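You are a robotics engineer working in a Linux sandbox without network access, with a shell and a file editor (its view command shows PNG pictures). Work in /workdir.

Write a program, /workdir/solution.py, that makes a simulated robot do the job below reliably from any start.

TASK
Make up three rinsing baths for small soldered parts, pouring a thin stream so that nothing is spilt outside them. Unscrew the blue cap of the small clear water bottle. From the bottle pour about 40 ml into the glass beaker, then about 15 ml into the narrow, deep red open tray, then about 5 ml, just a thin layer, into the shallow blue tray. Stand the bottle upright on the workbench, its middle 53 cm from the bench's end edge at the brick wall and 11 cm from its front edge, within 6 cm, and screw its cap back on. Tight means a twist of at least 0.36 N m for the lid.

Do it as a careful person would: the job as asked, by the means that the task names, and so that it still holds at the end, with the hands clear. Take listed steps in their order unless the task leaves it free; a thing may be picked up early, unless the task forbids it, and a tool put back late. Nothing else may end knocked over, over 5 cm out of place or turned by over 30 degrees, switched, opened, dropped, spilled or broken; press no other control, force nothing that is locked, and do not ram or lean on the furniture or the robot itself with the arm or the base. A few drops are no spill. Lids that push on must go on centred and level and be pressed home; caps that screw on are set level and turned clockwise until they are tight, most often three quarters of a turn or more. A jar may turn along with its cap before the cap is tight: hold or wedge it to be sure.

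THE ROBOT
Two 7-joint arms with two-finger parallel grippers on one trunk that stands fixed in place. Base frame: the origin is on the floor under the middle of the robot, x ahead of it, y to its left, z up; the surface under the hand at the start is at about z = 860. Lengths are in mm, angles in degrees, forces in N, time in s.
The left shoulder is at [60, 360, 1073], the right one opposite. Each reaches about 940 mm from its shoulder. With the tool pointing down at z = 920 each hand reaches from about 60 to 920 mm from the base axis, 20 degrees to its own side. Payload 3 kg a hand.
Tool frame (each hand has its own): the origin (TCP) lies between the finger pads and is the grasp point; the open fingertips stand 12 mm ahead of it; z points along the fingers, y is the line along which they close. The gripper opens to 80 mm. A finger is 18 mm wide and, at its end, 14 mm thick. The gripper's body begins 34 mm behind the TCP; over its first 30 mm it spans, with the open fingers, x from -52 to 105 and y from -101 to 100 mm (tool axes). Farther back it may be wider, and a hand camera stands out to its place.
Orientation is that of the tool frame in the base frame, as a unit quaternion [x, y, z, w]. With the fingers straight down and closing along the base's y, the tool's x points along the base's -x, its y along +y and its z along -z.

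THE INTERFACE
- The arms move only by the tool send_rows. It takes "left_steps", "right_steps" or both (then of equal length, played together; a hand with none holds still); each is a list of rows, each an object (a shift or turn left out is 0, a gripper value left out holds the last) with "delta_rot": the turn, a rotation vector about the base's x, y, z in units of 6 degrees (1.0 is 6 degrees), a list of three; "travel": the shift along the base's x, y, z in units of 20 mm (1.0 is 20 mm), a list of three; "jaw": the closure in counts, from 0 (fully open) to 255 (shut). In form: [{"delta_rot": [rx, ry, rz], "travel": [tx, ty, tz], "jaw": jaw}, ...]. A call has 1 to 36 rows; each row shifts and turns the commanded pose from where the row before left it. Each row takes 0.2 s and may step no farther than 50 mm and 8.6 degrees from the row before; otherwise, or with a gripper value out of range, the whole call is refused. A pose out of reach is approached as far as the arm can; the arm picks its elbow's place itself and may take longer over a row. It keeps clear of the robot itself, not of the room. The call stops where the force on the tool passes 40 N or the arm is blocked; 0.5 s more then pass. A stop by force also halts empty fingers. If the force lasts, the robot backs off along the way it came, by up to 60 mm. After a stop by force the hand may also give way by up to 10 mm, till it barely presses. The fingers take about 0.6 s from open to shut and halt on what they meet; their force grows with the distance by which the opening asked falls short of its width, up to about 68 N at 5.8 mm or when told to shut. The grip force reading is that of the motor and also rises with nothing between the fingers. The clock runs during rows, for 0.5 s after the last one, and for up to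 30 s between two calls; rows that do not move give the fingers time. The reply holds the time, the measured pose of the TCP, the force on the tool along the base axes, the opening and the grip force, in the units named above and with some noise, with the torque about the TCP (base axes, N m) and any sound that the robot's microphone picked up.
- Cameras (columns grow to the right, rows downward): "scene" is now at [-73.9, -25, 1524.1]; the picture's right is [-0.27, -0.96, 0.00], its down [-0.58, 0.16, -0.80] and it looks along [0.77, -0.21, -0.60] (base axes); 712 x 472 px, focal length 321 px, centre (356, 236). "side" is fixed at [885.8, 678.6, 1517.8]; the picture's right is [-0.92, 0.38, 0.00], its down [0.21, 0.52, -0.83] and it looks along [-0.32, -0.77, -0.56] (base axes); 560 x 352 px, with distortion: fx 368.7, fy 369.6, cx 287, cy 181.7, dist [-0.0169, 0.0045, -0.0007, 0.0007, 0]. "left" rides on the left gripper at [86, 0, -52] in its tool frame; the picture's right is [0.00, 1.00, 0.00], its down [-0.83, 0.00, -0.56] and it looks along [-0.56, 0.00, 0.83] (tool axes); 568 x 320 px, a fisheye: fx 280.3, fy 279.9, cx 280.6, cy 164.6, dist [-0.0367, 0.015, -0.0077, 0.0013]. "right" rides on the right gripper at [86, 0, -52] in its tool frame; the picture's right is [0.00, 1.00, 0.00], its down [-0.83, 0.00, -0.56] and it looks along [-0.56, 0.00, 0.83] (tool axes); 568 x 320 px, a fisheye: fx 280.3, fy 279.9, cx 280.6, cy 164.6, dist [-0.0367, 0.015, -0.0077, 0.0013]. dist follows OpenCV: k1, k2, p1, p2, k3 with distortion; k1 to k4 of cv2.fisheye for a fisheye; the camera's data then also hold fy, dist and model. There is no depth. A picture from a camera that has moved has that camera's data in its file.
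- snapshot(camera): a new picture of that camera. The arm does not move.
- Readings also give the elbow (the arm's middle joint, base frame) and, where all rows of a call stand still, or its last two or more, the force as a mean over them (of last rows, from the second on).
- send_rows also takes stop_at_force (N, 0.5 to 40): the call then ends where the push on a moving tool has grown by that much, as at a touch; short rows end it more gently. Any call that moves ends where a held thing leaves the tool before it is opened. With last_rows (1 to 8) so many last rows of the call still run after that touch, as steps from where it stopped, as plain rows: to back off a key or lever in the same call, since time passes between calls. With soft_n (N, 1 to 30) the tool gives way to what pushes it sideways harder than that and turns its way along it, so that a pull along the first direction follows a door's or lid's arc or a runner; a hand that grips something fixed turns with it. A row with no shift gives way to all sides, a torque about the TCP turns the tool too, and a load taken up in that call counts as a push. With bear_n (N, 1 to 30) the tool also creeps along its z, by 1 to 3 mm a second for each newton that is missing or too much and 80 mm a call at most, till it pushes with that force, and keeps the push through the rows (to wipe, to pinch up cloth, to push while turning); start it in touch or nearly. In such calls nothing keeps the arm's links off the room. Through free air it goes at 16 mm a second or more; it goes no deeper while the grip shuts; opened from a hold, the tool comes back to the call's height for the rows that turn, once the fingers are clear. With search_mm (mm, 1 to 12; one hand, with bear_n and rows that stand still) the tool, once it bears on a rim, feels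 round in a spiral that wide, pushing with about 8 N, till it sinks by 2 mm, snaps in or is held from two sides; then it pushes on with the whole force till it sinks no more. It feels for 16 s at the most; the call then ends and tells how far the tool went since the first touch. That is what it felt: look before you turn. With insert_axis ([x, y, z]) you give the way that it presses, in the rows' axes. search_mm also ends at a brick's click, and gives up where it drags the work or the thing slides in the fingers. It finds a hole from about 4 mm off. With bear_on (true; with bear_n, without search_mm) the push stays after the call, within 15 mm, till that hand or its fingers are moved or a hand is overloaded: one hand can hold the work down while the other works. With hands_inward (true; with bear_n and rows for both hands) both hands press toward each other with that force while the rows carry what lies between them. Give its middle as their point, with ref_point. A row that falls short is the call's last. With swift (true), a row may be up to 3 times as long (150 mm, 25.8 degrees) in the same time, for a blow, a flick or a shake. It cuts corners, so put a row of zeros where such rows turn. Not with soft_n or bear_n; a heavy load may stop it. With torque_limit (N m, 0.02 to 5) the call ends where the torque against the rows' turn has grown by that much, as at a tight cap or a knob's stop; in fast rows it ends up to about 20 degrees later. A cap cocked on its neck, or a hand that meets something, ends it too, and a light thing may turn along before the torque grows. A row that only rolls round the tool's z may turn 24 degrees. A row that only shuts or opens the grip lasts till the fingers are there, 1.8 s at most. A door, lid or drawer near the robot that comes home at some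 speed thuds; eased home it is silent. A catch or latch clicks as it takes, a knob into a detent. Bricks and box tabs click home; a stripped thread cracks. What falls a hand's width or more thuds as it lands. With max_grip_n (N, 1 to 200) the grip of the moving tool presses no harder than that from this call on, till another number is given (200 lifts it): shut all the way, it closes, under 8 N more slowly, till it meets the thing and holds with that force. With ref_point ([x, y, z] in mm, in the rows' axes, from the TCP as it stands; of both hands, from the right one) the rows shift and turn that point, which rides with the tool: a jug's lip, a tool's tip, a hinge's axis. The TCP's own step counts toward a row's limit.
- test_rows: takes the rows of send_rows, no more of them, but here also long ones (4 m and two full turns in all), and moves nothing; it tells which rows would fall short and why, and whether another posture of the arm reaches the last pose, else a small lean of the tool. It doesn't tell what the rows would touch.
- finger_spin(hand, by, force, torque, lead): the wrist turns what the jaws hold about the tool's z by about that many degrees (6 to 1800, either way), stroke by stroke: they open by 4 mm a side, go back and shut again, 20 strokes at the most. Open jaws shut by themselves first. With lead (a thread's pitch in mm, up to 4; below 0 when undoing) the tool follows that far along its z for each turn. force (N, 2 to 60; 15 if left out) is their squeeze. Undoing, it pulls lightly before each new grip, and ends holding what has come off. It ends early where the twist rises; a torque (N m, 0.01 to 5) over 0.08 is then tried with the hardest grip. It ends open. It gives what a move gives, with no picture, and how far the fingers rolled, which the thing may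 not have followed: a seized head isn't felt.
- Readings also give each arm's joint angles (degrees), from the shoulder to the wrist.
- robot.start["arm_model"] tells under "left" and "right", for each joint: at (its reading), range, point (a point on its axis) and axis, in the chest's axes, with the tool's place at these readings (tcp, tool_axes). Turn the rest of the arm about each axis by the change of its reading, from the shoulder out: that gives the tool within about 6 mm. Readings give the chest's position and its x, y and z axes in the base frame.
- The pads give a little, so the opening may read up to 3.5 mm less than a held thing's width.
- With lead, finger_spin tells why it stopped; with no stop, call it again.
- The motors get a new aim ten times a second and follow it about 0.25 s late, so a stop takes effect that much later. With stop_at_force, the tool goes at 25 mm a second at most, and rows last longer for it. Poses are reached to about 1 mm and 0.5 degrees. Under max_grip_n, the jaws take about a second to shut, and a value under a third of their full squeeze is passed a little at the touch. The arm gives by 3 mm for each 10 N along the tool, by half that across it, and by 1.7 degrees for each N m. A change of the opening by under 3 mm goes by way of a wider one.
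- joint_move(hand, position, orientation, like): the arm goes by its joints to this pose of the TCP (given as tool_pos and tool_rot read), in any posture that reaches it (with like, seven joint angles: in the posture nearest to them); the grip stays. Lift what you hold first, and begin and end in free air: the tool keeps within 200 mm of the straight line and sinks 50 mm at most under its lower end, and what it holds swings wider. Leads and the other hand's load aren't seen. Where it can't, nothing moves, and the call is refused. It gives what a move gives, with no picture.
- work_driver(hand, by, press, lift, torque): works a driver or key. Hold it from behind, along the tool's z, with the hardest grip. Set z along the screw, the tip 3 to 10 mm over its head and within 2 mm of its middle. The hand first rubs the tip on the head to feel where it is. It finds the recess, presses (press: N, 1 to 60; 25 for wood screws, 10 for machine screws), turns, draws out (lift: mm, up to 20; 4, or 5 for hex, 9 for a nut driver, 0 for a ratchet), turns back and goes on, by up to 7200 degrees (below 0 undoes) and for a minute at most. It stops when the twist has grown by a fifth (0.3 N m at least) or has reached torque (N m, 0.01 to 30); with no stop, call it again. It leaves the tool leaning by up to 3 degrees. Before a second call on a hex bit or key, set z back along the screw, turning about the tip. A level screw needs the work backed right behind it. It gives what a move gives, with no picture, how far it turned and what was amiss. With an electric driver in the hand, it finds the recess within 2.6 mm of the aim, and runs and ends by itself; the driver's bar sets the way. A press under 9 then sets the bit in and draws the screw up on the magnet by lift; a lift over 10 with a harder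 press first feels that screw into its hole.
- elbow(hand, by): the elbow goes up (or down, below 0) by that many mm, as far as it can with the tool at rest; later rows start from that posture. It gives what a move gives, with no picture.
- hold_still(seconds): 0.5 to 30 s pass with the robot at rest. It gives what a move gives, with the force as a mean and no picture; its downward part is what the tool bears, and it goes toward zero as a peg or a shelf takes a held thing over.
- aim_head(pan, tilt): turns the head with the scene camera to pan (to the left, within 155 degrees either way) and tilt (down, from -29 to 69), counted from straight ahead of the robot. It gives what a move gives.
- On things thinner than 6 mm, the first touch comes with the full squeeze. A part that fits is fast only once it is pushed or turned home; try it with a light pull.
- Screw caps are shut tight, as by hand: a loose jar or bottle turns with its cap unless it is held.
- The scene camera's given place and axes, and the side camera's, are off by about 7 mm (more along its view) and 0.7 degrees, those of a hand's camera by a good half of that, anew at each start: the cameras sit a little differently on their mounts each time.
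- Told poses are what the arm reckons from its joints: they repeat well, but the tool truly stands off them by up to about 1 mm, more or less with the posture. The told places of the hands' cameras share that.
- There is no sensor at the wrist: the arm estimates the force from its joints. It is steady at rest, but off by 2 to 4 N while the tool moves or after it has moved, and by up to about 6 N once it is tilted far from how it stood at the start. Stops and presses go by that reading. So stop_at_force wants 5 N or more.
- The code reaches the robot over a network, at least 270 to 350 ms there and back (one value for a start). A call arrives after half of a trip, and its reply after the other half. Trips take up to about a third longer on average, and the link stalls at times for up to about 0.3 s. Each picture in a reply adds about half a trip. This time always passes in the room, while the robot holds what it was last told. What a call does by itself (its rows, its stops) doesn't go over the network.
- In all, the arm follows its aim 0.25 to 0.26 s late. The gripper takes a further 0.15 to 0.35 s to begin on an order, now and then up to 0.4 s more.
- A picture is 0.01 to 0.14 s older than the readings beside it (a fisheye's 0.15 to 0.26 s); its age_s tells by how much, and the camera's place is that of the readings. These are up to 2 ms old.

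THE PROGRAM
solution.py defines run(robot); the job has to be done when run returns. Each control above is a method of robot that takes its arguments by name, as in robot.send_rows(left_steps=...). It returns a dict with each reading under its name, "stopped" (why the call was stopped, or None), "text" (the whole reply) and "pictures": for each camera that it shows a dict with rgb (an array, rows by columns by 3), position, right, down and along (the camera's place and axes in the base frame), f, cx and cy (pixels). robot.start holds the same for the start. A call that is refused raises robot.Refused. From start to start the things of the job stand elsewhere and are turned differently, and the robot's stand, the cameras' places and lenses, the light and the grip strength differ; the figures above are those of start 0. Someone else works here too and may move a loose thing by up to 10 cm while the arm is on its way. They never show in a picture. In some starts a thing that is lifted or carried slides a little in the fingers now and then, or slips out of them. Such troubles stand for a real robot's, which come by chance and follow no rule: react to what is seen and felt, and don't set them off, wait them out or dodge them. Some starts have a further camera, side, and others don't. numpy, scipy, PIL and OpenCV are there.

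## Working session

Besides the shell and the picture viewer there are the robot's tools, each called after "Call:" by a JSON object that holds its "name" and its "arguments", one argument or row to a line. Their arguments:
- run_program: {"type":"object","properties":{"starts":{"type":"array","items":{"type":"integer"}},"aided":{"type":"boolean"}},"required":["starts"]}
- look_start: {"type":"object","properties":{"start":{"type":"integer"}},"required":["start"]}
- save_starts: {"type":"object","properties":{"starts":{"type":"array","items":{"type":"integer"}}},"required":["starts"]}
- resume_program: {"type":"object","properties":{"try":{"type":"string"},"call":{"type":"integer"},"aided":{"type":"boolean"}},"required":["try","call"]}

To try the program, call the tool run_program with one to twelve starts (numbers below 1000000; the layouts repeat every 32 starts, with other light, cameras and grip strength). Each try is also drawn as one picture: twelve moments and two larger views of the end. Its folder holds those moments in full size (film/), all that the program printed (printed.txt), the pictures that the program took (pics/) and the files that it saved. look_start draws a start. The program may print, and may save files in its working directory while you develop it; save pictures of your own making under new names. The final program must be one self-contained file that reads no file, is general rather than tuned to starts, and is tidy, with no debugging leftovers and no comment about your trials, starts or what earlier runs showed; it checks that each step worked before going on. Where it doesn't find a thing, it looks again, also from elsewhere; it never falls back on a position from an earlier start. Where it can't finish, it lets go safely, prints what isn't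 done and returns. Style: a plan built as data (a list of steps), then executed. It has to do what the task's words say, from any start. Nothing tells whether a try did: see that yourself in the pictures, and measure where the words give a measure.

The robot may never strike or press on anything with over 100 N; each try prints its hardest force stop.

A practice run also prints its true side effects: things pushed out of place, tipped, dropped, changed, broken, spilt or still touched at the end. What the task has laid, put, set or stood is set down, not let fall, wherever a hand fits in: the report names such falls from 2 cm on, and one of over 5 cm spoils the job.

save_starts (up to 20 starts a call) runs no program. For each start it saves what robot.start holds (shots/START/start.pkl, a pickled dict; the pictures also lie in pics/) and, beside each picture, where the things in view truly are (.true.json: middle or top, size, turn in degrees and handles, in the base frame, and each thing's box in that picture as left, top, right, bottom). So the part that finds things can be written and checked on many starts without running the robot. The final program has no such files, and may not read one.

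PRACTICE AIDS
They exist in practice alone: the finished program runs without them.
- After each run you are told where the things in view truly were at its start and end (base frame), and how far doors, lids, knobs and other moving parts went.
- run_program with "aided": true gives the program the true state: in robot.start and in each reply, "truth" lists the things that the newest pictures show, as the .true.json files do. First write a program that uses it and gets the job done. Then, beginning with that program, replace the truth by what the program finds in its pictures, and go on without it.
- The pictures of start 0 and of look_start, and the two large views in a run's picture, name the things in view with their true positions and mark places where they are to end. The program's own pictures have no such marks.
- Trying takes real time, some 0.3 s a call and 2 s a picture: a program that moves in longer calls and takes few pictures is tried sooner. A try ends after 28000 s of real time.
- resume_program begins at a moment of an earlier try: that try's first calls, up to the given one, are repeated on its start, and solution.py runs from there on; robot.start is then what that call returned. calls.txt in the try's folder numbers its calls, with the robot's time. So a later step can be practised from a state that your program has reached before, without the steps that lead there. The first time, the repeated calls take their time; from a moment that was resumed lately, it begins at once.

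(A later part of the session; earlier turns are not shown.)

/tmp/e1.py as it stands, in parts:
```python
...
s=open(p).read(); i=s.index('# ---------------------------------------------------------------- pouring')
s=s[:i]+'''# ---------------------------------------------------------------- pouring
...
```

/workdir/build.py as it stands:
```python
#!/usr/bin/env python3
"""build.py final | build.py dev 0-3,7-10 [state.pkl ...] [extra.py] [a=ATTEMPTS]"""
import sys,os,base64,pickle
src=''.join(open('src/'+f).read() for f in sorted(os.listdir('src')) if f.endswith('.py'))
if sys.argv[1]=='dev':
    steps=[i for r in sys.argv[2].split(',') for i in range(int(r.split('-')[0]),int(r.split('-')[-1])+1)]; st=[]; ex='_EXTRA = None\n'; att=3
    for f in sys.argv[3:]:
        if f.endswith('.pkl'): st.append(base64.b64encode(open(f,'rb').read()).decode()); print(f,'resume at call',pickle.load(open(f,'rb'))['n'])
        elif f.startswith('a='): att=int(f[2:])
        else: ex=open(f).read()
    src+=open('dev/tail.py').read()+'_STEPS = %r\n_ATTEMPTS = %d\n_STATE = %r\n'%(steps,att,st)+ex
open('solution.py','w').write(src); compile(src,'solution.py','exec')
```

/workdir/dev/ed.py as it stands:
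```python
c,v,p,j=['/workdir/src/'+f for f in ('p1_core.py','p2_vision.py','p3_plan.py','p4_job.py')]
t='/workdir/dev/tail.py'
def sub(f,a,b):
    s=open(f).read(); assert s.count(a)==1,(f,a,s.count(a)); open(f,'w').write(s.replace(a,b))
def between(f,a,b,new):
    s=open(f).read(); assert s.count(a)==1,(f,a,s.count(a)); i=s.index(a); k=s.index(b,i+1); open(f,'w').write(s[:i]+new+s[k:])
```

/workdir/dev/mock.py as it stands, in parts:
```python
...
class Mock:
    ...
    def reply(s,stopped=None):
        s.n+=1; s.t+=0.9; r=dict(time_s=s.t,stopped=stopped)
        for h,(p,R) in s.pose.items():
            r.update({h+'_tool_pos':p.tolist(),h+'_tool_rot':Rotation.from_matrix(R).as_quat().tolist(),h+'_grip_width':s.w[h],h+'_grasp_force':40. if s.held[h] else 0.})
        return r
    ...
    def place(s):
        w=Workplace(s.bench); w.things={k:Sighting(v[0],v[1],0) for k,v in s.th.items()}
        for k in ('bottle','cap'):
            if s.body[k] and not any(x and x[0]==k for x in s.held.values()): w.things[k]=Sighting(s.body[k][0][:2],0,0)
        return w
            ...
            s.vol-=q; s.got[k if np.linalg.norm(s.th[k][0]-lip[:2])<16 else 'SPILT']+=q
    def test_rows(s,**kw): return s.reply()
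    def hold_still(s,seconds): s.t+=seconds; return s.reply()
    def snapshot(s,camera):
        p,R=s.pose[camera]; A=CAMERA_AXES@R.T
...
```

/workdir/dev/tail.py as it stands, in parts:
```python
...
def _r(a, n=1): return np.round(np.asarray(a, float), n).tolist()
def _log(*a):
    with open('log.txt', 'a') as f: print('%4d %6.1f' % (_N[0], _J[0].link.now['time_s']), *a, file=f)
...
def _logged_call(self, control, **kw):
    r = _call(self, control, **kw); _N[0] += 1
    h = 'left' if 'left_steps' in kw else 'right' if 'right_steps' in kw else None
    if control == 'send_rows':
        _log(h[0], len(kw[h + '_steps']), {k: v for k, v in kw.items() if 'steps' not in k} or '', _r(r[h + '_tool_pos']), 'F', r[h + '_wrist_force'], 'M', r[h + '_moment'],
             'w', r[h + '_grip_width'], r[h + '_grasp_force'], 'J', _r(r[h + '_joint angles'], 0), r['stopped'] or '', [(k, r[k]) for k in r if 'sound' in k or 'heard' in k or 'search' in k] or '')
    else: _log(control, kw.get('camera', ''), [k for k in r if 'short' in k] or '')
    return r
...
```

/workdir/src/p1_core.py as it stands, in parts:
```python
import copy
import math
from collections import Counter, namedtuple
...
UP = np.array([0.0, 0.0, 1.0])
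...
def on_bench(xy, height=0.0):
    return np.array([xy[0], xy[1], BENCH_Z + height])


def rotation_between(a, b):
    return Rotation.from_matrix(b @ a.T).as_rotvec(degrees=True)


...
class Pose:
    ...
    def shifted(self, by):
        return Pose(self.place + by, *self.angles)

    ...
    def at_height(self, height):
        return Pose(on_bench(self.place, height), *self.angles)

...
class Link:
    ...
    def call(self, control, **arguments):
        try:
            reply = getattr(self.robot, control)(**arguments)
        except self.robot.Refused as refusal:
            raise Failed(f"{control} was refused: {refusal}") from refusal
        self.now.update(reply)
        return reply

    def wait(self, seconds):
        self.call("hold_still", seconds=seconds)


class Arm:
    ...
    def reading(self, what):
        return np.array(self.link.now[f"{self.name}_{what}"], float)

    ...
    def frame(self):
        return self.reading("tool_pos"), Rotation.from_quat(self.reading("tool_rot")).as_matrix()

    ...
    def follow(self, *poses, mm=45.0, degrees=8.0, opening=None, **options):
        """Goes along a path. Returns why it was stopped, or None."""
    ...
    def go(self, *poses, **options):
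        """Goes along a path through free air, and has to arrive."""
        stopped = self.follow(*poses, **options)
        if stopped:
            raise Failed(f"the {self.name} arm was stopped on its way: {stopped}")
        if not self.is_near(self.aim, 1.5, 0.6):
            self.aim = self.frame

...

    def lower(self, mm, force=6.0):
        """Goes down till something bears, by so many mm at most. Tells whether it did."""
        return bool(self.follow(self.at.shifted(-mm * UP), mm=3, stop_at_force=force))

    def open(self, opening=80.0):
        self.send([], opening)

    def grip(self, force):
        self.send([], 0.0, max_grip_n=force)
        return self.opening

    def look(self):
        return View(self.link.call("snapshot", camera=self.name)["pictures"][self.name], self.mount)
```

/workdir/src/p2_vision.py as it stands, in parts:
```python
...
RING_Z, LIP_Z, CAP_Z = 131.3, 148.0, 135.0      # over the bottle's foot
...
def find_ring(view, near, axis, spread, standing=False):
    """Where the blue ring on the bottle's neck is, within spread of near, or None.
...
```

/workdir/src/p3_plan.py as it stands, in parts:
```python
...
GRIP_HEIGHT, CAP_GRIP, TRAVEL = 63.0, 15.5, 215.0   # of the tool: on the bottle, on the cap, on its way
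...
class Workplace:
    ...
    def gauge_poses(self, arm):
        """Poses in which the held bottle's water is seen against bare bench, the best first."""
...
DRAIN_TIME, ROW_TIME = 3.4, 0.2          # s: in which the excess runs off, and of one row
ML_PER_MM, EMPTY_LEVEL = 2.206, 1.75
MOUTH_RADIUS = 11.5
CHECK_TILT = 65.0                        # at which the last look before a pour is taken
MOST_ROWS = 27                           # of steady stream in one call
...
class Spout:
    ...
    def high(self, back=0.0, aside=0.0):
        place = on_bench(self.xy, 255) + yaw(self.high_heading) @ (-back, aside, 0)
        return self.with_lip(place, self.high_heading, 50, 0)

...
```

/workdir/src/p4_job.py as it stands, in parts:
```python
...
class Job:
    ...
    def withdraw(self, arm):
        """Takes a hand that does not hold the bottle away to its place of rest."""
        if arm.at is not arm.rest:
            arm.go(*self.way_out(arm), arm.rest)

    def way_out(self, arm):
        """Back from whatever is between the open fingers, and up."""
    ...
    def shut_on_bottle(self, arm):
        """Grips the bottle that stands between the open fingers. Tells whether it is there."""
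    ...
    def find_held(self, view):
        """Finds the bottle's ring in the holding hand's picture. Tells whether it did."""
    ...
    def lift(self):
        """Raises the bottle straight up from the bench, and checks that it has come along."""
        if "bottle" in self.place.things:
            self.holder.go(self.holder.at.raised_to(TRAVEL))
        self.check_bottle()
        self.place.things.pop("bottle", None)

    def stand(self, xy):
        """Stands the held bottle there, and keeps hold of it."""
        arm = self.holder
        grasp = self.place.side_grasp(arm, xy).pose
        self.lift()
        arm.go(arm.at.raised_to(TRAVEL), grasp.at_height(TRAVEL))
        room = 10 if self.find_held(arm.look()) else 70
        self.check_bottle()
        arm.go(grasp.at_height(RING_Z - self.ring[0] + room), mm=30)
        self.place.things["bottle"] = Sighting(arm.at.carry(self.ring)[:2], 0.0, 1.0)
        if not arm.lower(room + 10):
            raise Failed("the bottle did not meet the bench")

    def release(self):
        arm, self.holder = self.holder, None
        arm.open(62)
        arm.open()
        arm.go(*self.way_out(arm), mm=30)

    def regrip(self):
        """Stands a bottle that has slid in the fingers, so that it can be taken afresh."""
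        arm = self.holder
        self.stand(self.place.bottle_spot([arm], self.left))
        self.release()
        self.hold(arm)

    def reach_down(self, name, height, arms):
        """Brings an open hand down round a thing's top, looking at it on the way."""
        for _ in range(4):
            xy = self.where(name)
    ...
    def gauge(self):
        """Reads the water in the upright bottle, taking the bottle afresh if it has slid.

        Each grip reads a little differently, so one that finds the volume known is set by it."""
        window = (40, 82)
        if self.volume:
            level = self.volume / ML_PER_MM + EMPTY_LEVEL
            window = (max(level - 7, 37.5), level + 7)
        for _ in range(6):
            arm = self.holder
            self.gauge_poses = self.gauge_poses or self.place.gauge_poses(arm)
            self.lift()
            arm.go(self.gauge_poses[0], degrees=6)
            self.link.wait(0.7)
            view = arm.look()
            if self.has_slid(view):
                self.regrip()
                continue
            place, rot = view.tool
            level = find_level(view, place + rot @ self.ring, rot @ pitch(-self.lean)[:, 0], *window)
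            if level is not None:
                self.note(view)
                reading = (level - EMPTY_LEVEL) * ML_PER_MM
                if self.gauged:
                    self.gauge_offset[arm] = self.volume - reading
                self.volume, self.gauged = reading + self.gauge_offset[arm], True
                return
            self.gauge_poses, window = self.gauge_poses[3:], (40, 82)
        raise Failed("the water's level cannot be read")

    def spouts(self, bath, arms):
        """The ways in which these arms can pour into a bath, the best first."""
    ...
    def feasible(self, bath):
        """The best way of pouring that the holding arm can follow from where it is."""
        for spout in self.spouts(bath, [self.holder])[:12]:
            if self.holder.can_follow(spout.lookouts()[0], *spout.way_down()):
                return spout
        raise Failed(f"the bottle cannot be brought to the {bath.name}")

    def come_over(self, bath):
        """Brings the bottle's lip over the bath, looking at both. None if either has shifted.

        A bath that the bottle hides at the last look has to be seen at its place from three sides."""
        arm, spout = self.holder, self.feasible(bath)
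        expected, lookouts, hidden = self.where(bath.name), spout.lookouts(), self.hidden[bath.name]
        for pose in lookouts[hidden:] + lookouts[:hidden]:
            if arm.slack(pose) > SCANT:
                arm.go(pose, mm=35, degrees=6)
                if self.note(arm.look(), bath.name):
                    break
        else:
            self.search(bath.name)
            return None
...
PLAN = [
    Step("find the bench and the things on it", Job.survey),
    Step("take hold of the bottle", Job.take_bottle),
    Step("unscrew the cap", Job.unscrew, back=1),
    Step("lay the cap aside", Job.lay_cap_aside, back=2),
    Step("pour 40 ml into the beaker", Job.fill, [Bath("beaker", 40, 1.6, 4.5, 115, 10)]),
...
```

View /workdir/v/a.png

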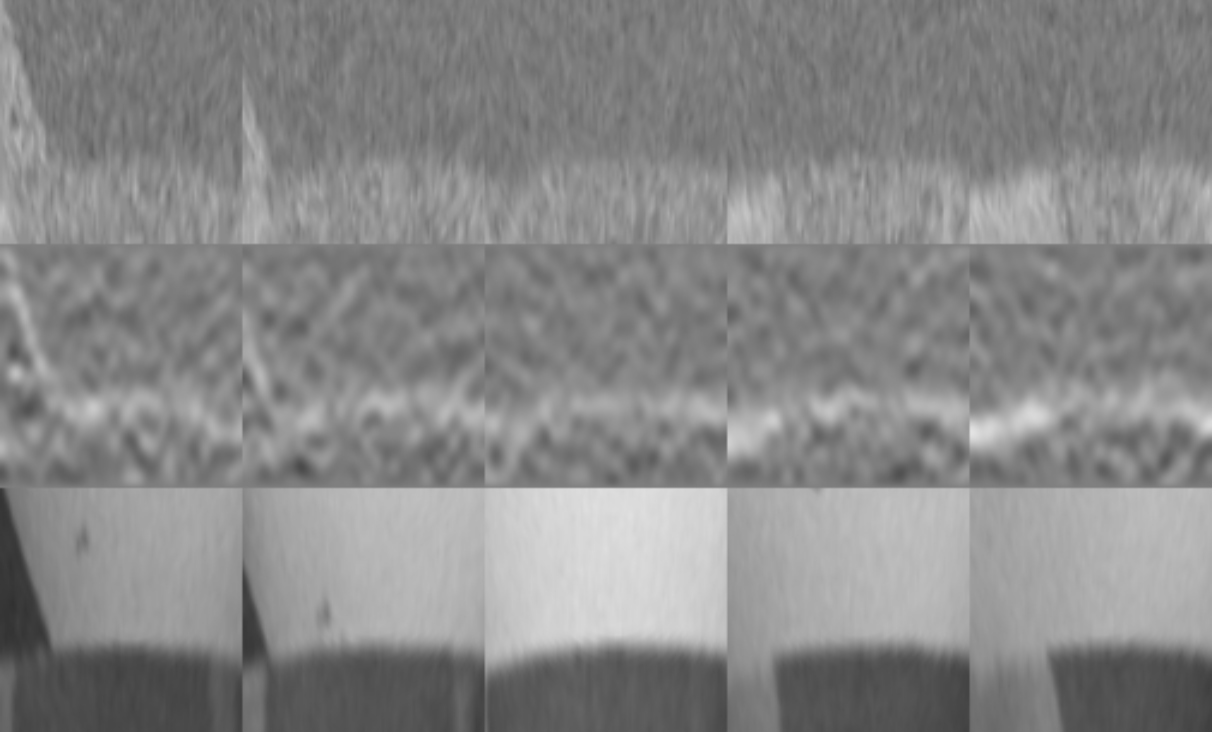

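```bash
cd /workdir; ls runs/028_start33/pics/ | grep left.png | tr '\n' ' '; python3 - <<'EOF'
import cv2,numpy as np,glob
L=sorted(glob.glob('runs/028_start33/pics/2[0-3]*_left.png')); print(L)
f=['runs/028_start33/pics/352_right.png','runs/031_start33/pics/405_right.png','runs/031_start33/pics/412_right.png',glob.glob('runs/028_start33/pics/22[4-6]_left.png')[0]]
a=[cv2.resize(cv2.imread(x)[200:320,180:420],None,fx=2.6,fy=2.6,interpolation=cv2.INTER_CUBIC) for x in f]
cv2.imwrite('v/a.png',np.vstack([np.hstack(a[i:i+2]) for i in (0,2)]))
EOF
```

```text
000_left.png 002_left.png 005_left.png 078_left.png 129_left.png 131_left.png 134_left.png 139_left.png 144_left.png 147_left.png 150_left.png 154_left.png 162_left.png 164_left.png 167_left.png 172_left.png 176_left.png 180_left.png 182_left.png 189_left.png 192_left.png 195_left.png 202_left.png 205_left.png 207_left.png 209_left.png 211_left.png 218_left.png 221_left.png 224_left.png 226_left.png 228_left.png 235_left.png 237_left.png 256_left.png 260_left.png 267_left.png 289_left.png 293_left.png 300_left.png 322_left.png 325_left.png 333_left.png 354_left.png 357_left.png 364_left.png 377_left.png 384_left.png 386_left.png 388_left.png ['runs/028_start33/pics/202_left.png', 'runs/028_start33/pics/205_left.png', 'runs/028_start33/pics/207_left.png', 'runs/028_start33/pics/209_left.png', 'runs/028_start33/pics/211_left.png', 'runs/028_start33/pics/218_left.png', 'runs/028_start33/pics/221_left.png', 'runs/028_start33/pics/224_left.png', 'runs/028_start33/pics/226_left.png', 'runs/028_start33/pics/228_left.png', 'runs/028_start33/pics/235_left.png', 'runs/028_start33/pics/237_left.png']
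```

View /workdir/v/a.png

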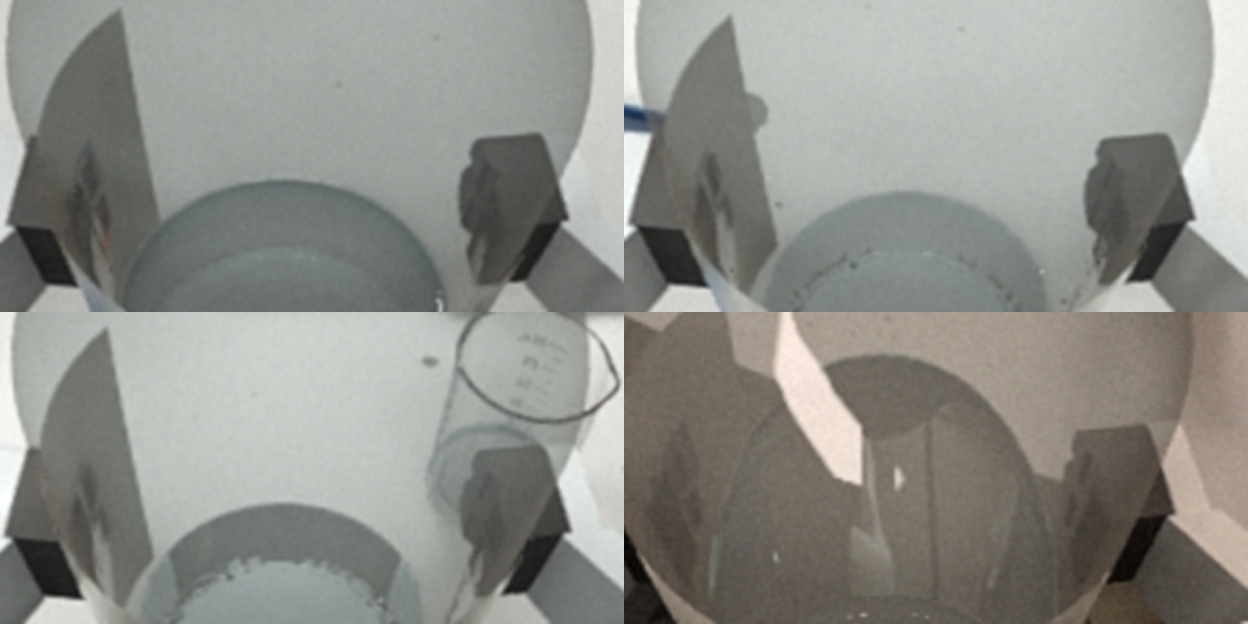

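```bash
cd /workdir; grep -c "find_level None" runs/02[4-8]*/log.txt; grep -B3 -A4 "find_level None" runs/02[4-8]*/log.txt | grep find_level | cut -c1-120; python3 - <<'EOF'
import cv2,numpy as np,glob
f=['runs/028_start33/pics/367_right.png']+sorted(glob.glob('runs/030_start33/pics/*.png'))[:1]+sorted(glob.glob('runs/030_start33/pics/*.png'))[4:5]+['runs/028_start33/pics/228_left.png']; print(f)
a=[cv2.resize(cv2.imread(x)[200:320,180:420],None,fx=2.6,fy=2.6,interpolation=cv2.INTER_CUBIC) for x in f]
cv2.imwrite('v/a.png',np.vstack([np.hstack(a[i:i+2]) for i in (0,2)]))
EOF
```

```text
runs/024_start82/log.txt:0
runs/024_start95/log.txt:0
runs/025_start101/log.txt:0
runs/025_start108/log.txt:0
runs/025_start115/log.txt:0
runs/025_start96/log.txt:0
runs/026_start96/log.txt:0
runs/027_start115/log.txt:0
runs/027_start7/log.txt:9
runs/028_start33/log.txt:0
runs/028_start48/log.txt:0
runs/028_start55/log.txt:0
runs/028_start57/log.txt:0
runs/027_start7/log.txt: 245  598.2   find_level None
runs/027_start7/log.txt: 255  621.4   find_level None
runs/027_start7/log.txt: 265  645.9   find_level None
runs/027_start7/log.txt: 275  668.7   find_level None
runs/027_start7/log.txt: 285  691.7   find_level None
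runs/027_start7/log.txt: 295  713.1   find_level None
runs/027_start7/log.txt: 305  735.5   find_level None
runs/027_start7/log.txt: 315  758.7   find_level None
runs/027_start7/log.txt: 325  784.2   find_level None
['runs/028_start33/pics/367_right.png', 'runs/030_start33/pics/373_right.png', 'runs/030_start33/pics/381_right.png', 'runs/028_start33/pics/228_left.png']
```

View /workdir/v/a.png

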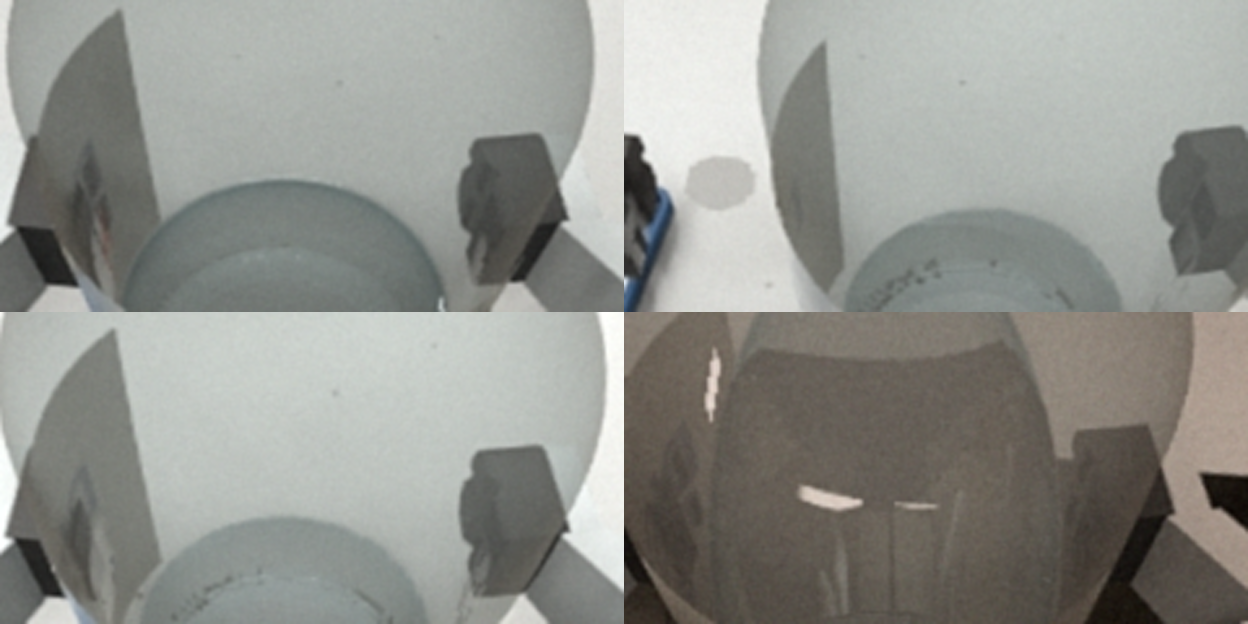

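```bash
cd /workdir; cat > dev/x6.py <<'EOF'
def _EXTRA(job):
    r,l=job.right,job.left
    def ring(tag):
        v=r.look(); place,rot=v.tool
        g=find_ring(v,on_bench(place,RING_Z),UP,18,standing=True)
        print(tag,_r(place),'w',r.opening,'ring',g if g is None else (_r(g),_r((g-place)@rot)),'F',r.reading('wrist_force'))
        return g is not None and abs(((g-place)@rot)[1])<3
    def J(a,tag): print(tag,_r(a.reading('joint angles'),0),_r(a.frame[0]-a.aim[0]),_r(rotation_between(a.frame[1],a.aim[1])),'t',job.link.now['time_s'],a.reading('elbow'))
    at=r.at
    r.grip(5); print(r.follow(at.shifted(-8*UP),mm=2),r.frame[0],r.reading('wrist_force')); r.open()
    if not ring('soft grip, down, open'): return
    r.go(at,mm=5); job.shut_on_bottle(r); job.lift(); J(r,'lifted')
    def jm(d):
        q=r.reading('joint angles')+(d,0,-d,0,0,0,0); place,rot=r.aim
        rep=job.link.call('joint_move',hand='right',position=place.tolist(),orientation=Rotation.from_matrix(rot).as_quat().tolist(),like=q.tolist()); J(r,'joint_move %d'%d)
        print([k for k in rep if k not in job.link.robot.start], rep['stopped'])
    jm(30); jm(-30)
    g=job.place.gauge_poses(r)[0]; r.go(g); J(r,'gauge')
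    jm(50); job.link.call('elbow',hand='right',by=300); J(r,'elbow'); jm(r.reading('joint angles')[2]-10)
    r.go(g.shifted(10*UP)); J(r,'up 10')
    sp=job.spouts(PLAN[4].arguments[0],[r])[0]; r.go(sp.high()); J(r,'high'); jm(30); jm(-30)
    job.find_held(r.look()); print(job.ring-job.gripped)
EOF
python3 build.py dev 8 runs/028_start33/state8.pkl dev/x6.py
```

```text
runs/028_start33/state8.pkl resume at call 305
```

Call:
{"name": "resume_program", "arguments": {
  "try": "028_start33",
  "call": 322
}}

```text
start 33: the program ran to its end; ended at 714 s after 19 calls; force stops 0; side effects: water bottle tipped; water bottle is still touched; picture: runs/032_start33/film.png
truly, at the start (base frame, mm): water bottle middle [752.0, -8.0, 934.0], turned -142.0 degrees; lab beaker middle [765.0, -139.0, 907.0], turned 60.0 degrees; small red tray middle [839.0, 395.0, 870.0], turned -115.0 degrees; blue load tray middle [754.0, 121.0, 864.0], turned 80.0 degrees; workbench right end top [830.0, -170.0, 860.0], turned -90.0 degrees; lid middle [752.0, -8.0, 1003.0], turned -142.0 degrees; vice jaw middle [594.0, -370.0, 930.0], slid to 0.0 (shut 0.0, open 80.0); vice screw bar middle [520.0, -370.0, 906.0], turned to 0.0 degrees (shut 0.0, open 200.0)
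truly, at the end (base frame, mm): water bottle middle [698.0, -109.0, 1076.0], turned -136.0 degrees; lab beaker middle [765.0, -139.0, 907.0], turned 60.0 degrees; small red tray middle [839.0, 395.0, 870.0], turned -115.0 degrees; blue load tray middle [754.0, 121.0, 864.0], turned 80.0 degrees; workbench right end top [830.0, -170.0, 860.0], turned -90.0 degrees; vice jaw middle [594.0, -370.0, 930.0], slid to 0.0 (shut 0.0, open 80.0); parts scale tare button middle [929.0, -265.0, 879.0], slid to -0.0 (shut 0.0, open 2.0); cell tester middle [965.0, -45.0, 871.0], turned -90.0 degrees; test button middle [985.0, -72.0, 884.0], slid to -0.0 (shut 0.0, open 3.0); vice screw bar middle [520.0, -370.0, 906.0], turned to 0.0 degrees (shut 0.0, open 200.0); brass wire coil middle [930.0, 94.0, 862.0], turned 130.0 degrees; parts scale middle [1015.0, -210.0, 869.0], turned -90.0 degrees; copper wire coil middle [953.0, 132.0, 862.0], turned 90.0 degrees; AA cell middle [1046.0, -64.0, 867.0], turned 4.0 degrees; AA cell middle [1050.0, -90.0, 867.0], turned 9.0 degrees; AA cell middle [1050.0, -38.0, 867.0], turned -1.0 degrees
truly, parts that move: vice jaw slides from 0 (shut) to 80 (open) mm: 0 at the start, 0 to 0 on the way, 0 at the end; vice screw bar turns from 0 (shut) to 200 (open) degrees: 0 at the start, 0 to 0 on the way, 0 at the end; parts scale tare button slides from 0 (shut) to 2 (open) mm: -0 at the start, -0 to -0 on the way, -0 at the end; test button slides from 0 (shut) to 3 (open) mm: -0 at the start, -0 to -0 on the way, -0 at the end
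None [731.8  33.6 918. ] [-2.1 -0.2  5.9]
soft grip, down, open [732.4, 33.2, 918.2] w 79.6 ring ([727.7, 33.2, 991.3], [73.1, -0.0, -4.7]) F [ 0.5 -0.1  0.8]
lifted [40.0, 28.0, -4.0, 99.0, -128.0, 49.0, -37.0] [-0.4, 0.3, 0.3] [0.0, 0.0, 0.0] t 693.2 [ 232.9 -223.  1313. ]
joint_move 30 [62.0, 32.0, -31.0, 98.0, -122.0, 41.0, -31.0] [-0.0, 0.7, -0.1] [-0.1, 0.0, 0.3] t 695.0 [ 204.9 -178.9 1303. ]
[] None
joint_move -30 [38.0, 28.0, -2.0, 100.0, -129.0, 50.0, -38.0] [-0.2, -0.0, 0.4] [0.0, 0.0, -0.3] t 696.8 [ 235.8 -225.9 1313.9]
[] None
gauge [33.0, -3.0, -8.0, 143.0, -131.0, 62.0, -29.0] [-0.5, -0.8, -0.2] [-0.2, 0.0, -0.2] t 699.6 [ 120.  -335.8 1392.8]
joint_move 50 [77.0, -6.0, -52.0, 144.0, -132.0, 64.0, -31.0] [-0.1, 0.1, 0.1] [-0.1, 0.0, -0.2] t 701.9 [ 128.1 -354.9 1391.9]
[] None
elbow [77.0, -6.0, -52.0, 144.0, -132.0, 64.0, -31.0] [0.0, 0.1, 0.1] [-0.1, 0.0, -0.2] t 703.0 [ 128.1 -354.9 1391.9]
joint_move -62 [22.0, -3.0, 2.0, 143.0, -131.0, 62.0, -29.0] [0.2, -0.4, -0.3] [0.3, 0.2, -0.2] t 705.8 [ 118.9 -333.  1393. ]
[] None
up 10 [22.0, -4.0, 2.0, 143.0, -130.0, 60.0, -30.0] [0.2, -0.1, 0.2] [0.2, 0.1, -0.1] t 706.8 [ 112.8 -336.  1394. ]
high [20.0, 14.0, 6.0, 110.0, -52.0, 40.0, -95.0] [-0.8, 1.0, -0.1] [0.1, 0.2, 0.1] t 709.6 [ 200.9 -298.  1360.9]
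joint_move 30 [42.0, 14.0, -18.0, 111.0, -45.0, 36.0, -99.0] [-0.4, 0.6, 0.0] [0.1, 0.2, 0.0] t 711.3 [ 190.1 -276.1 1360.9]
[] None
joint_move -30 [18.0, 14.0, 9.0, 109.0, -52.0, 40.0, -96.0] [-0.0, 0.2, 0.4] [0.1, -0.2, 0.0] t 713.2 [ 203.  -300.9 1361. ]
[] None
[-0.01368608 -0.01511779  2.05027492]
```

```bash
cd /workdir; cat > /tmp/e3.py <<'EOF'
exec(open('/workdir/dev/ed.py').read())
sub(c,"import copy\n","import contextlib\nimport copy\n")
sub(c,'''    def lower(self, mm, force=6.0):''','''    def square_up(self):
        """Turns the upper arm back where it has crept round, the tool staying at its place in free air."""
        joints = self.reading("joint angles")
        if abs(joints[2]) > 20:
            like = joints + joints[2] * np.array([1, 0, -1, 0, 0, 0, 0])
            with contextlib.suppress(Failed):
                self.link.call("joint_move", hand=self.name, like=like.tolist(), position=self.aim[0].tolist(),
                               orientation=Rotation.from_matrix(self.aim[1]).as_quat().tolist())

    def lower(self, mm, force=6.0):''')
sub(j,'''            arm.go(*self.way_out(arm), arm.rest)
''','''            arm.go(*self.way_out(arm), arm.rest)
            arm.square_up()
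''')
sub(j,'''            arm.go(self.gauge_poses[0], degrees=6)
            self.link.wait(0.7)
''','''            arm.go(self.gauge_poses[0], degrees=6)
            arm.square_up()
            self.link.wait(0.7)
''')
sub(j,'''        arm, spout = self.holder, self.feasible(bath)
''','''        arm = self.holder
        arm.square_up()
        spout = self.feasible(bath)
''')
between(j,'    def release(self):','    def regrip(self):','''    def release(self):
        """Lets go of the standing bottle. One that clings to a finger is stripped off before the hand leaves."""
        arm, self.holder = self.holder, None
        for tries_left in (3, 2, 1, 0):
            arm.open(62)
            arm.open()
            view = arm.look()
            place, rot = view.tool
            ring = find_ring(view, on_bench(place, RING_Z), UP, 16, standing=True)
            if not tries_left or ring is not None and abs((ring - place) @ rot[:, 1]) < 6:
                break
            arm.grip(5)
            arm.go(arm.at.at_height(GRIP_HEIGHT - 7), mm=2)
        arm.go(*self.way_out(arm), mm=30)

''')
sub(j,'''        window = (40, 82)
        if self.volume:
            level = self.volume / ML_PER_MM + EMPTY_LEVEL
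            window = (max(level - 7, 37.5), level + 7)
''','''        window = READABLE
        if self.volume:
            window = np.clip(self.volume / ML_PER_MM + EMPTY_LEVEL + np.array([-7, 7]), *READABLE)
''')
sub(j,"self.gauge_poses[3:], (40, 82)","self.gauge_poses[3:], READABLE")
sub(p,"ML_PER_MM, EMPTY_LEVEL = 2.206, 1.75\n","ML_PER_MM, EMPTY_LEVEL = 2.206, 1.75\nREADABLE = (37.5, 82.0)                  # the levels that the holding hand's camera sees\n")
sub(t,"    else: _log(control,","    elif control == 'joint_move': _log(kw['hand'][0], 0, 'joint_move', _r(r[kw['hand'] + '_tool_pos']), 'F  J', _r(r[kw['hand'] + '_joint angles'], 0), r['stopped'] or '')\n    else: _log(control,")
m='/workdir/dev/mock.py'
sub(m,"    def test_rows(s,**kw): return s.reply()\n","    def test_rows(s,**kw): return s.reply()\n    def joint_move(s,**kw): return s.reply()\n")
EOF
python3 /tmp/e3.py; python3 dev/mock.py 0-5; python3 dev/mock.py 6-11 2; for r in 028_start57 028_start55 028_start48; do echo == $r; grep -E "fell short|heard|shows_bath False|find_ring None" runs/$r/log.txt | sed -E 's/ F \[.*w / w /' | cut -c1-150; done; awk '$1>=73 && $1<=93' runs/028_start57/log.txt | grep -v "find_thing" | sed -E 's/ F \[.*w / w /' | cut -c1-150
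```

```text
0 181 calls 404s cpu 6 {'beaker': 39.6, 'red tray': 14.6, 'blue tray': 4.4} goal 21 screw 300   ['Done.']
1 188 calls 409s cpu 5 {'beaker': 38.9, 'red tray': 15.2, 'blue tray': 5.5} goal 19 screw 300   ['Done.']
2 188 calls 412s cpu 5 {'beaker': 40.6, 'red tray': 14.6, 'blue tray': 4.2} goal 34 screw 300   ['Done.']
3 182 calls 402s cpu 4 {'beaker': 38.7, 'red tray': 14.7, 'blue tray': 4.6} goal 0 screw 300   ['Done.']
4 171 calls 378s cpu 4 {'beaker': 39.9, 'red tray': 15.5, 'blue tray': 4.6} goal 0 screw 300   ['Done.']
5 153 calls 346s cpu 4 {'beaker': 40.5, 'red tray': 15.5, 'blue tray': 4.5} goal 0 screw 300   ['Done.']
6 243 calls 505s cpu 6 {'beaker': 38.7, 'red tray': 15.2, 'blue tray': 4.6} goal 30 screw 300 ['74 moved blue tray', '113 moved red tray', '124 slid bottle', '168 slid bottle']  ['Done.']
7 204 calls 426s cpu 4 {'beaker': 39.5, 'red tray': 16.0, 'blue tray': 5.5} goal 0 screw 300 ['34 moved blue tray', '47 moved cap', '84 slid bottle', '106 slid bottle']  ['Done.']
8 208 calls 459s cpu 5 {'beaker': 39.1, 'red tray': 16.5, 'blue tray': 5.7} goal 0 screw 300 ['73 lost bottle', '103 lost bottle', '122 moved red tray', '127 moved red tray'] {'right hits bottle': (0, 73), 'left hits bottle': (0, 103)} ['Could not pour 15 ml into the red tray: the bottle is not between the fingers.', 'Could not pour 15 ml into the red tray: the bottle is not between the fingers.', 'Done.']
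9 222 calls 467s cpu 5 {'beaker': 40.3, 'red tray': 15.3, 'blue tray': 4.6} goal 0 screw 300 ['45 moved cap', '85 lost bottle', '101 moved blue tray', '101 slid bottle']  ['Could not pour 15 ml into the red tray: the bottle is not between the fingers.', 'Done.']
10 156 calls 330s cpu 3 {'beaker': 39.2, 'red tray': 16.4, 'blue tray': 4.1} goal 2 screw 300 ['19 slid bottle', '54 moved blue tray', '93 slid bottle', '100 moved beaker'] {'right hits beaker': (0, 102)} ['Done.']
11 254 calls 527s cpu 5 {'beaker': 40.1, 'red tray': 15.5, 'blue tray': 4.9} goal 0 screw 300 ['40 moved blue tray', '46 slid bottle', '68 moved blue tray', '135 slid bottle']  ['Done.']
== 028_start57
 130  262.0   find_ring None
 130  262.0   find_ring None
== 028_start55
 104  227.2   shows_bath False
== 028_start48
  73  158.0 r 13  [684.3, -247.0, 1071.9] w 54.5 39.8 J [39.0, 8.0, -24.0, 117.0, -47.0, 42.0, -91.0]  
  73  158.0   pour 119.8-11.0 ready 4.1/1.6
  74  161.3 r 12  [557.9, -154.2, 1075.5] w 54.0 37.4 J [48.0, -8.0, -14.0, 149.0, -130.0, 64.0, -30.0]  
  75  162.8 hold_still  
  76  162.8 snapshot right 
  76  162.8   find_ring ([558.6, -154.3, 1143.3], [67.42, -0.12, -0.36])
  77  165.6 r 7  [698.9, -14.8, 1075.8] w 54.0 37.3 J [49.0, 21.0, -16.0, 111.0, -129.0, 51.0, -31.0]  
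  78  165.6 snapshot right 
  78  165.6   find_ring ([698.8, -15.1, 1143.5], [67.43, -0.13, -0.39])
  79  168.3 r 7  [697.7, -14.6, 934.7] w 54.0 37.8 J [49.0, 36.0, -13.0, 110.0, -132.0, 60.0, -19.0]  
  80  170.7 r 9 {'stop_at_force': 6.0} [699.1, -15.0, 923.6] w lies on the row's line, as far along as the tool got 
  81  172.1 r 1  [699.1, -14.9, 923.5] w 62.0 0.0 J [48.0, 38.0, -13.0, 109.0, -132.0, 60.0, -19.0]  
  82  173.5 r 1  [699.1, -15.0, 923.5] w 80.0 0.0 J [48.0, 38.0, -13.0, 109.0, -132.0, 60.0, -19.0]  
  83  176.4 r 10  [603.3, -10.6, 1075.4] w 80.0 0.0 J [54.0, 10.0, -12.0, 127.0, -125.0, 60.0, -33.0]  
  84  177.4 r 1  [602.1, -10.3, 1075.4] w 80.0 0.1 J [54.0, 9.0, -11.0, 127.0, -125.0, 60.0, -33.0]  
  85  177.4 snapshot right 
  86  180.2 r 5  [606.1, -10.9, 965.2] w 80.0 0.0 J [53.0, 23.0, -10.0, 126.0, -128.0, 66.0, -22.0]  
  87  180.2 snapshot right 
  88  183.4 r 7  [688.3, -14.1, 922.8] w 80.0 0.1 J [49.0, 37.0, -13.0, 111.0, -131.0, 61.0, -19.0]  
  89  183.4 snapshot right 
  89  183.4   find_ring ([700.0, -14.6, 991.5], [68.63, 0.25, 10.81])
  90  185.6 r 4  [697.7, -14.3, 923.1] w 80.0 0.2 J [48.0, 37.0, -13.0, 109.0, -132.0, 60.0, -19.0]  
  91  186.6 r 1  [699.6, -14.5, 923.1] w 80.0 0.0 J [48.0, 38.0, -13.0, 109.0, -132.0, 60.0, -19.0]  
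  92  188.7 r 1 {'max_grip_n': 50.0} [699.4, -14.5, 923.1] w 54.0 45.8 J [48.0, 38.0, -13.0, 109.0, -132.0, 60.0, -19.0]  
  93  188.7 snapshot right 
  93  188.7   find_ring ([700.5, -14.0, 991.3], [68.08, -0.1, 0.15])
  93  188.7   shows_cap False
  93  188.7   regrip ()
```

```bash
cd /workdir; python3 build.py dev 0-10 a=5
```

```text
(no output)
```

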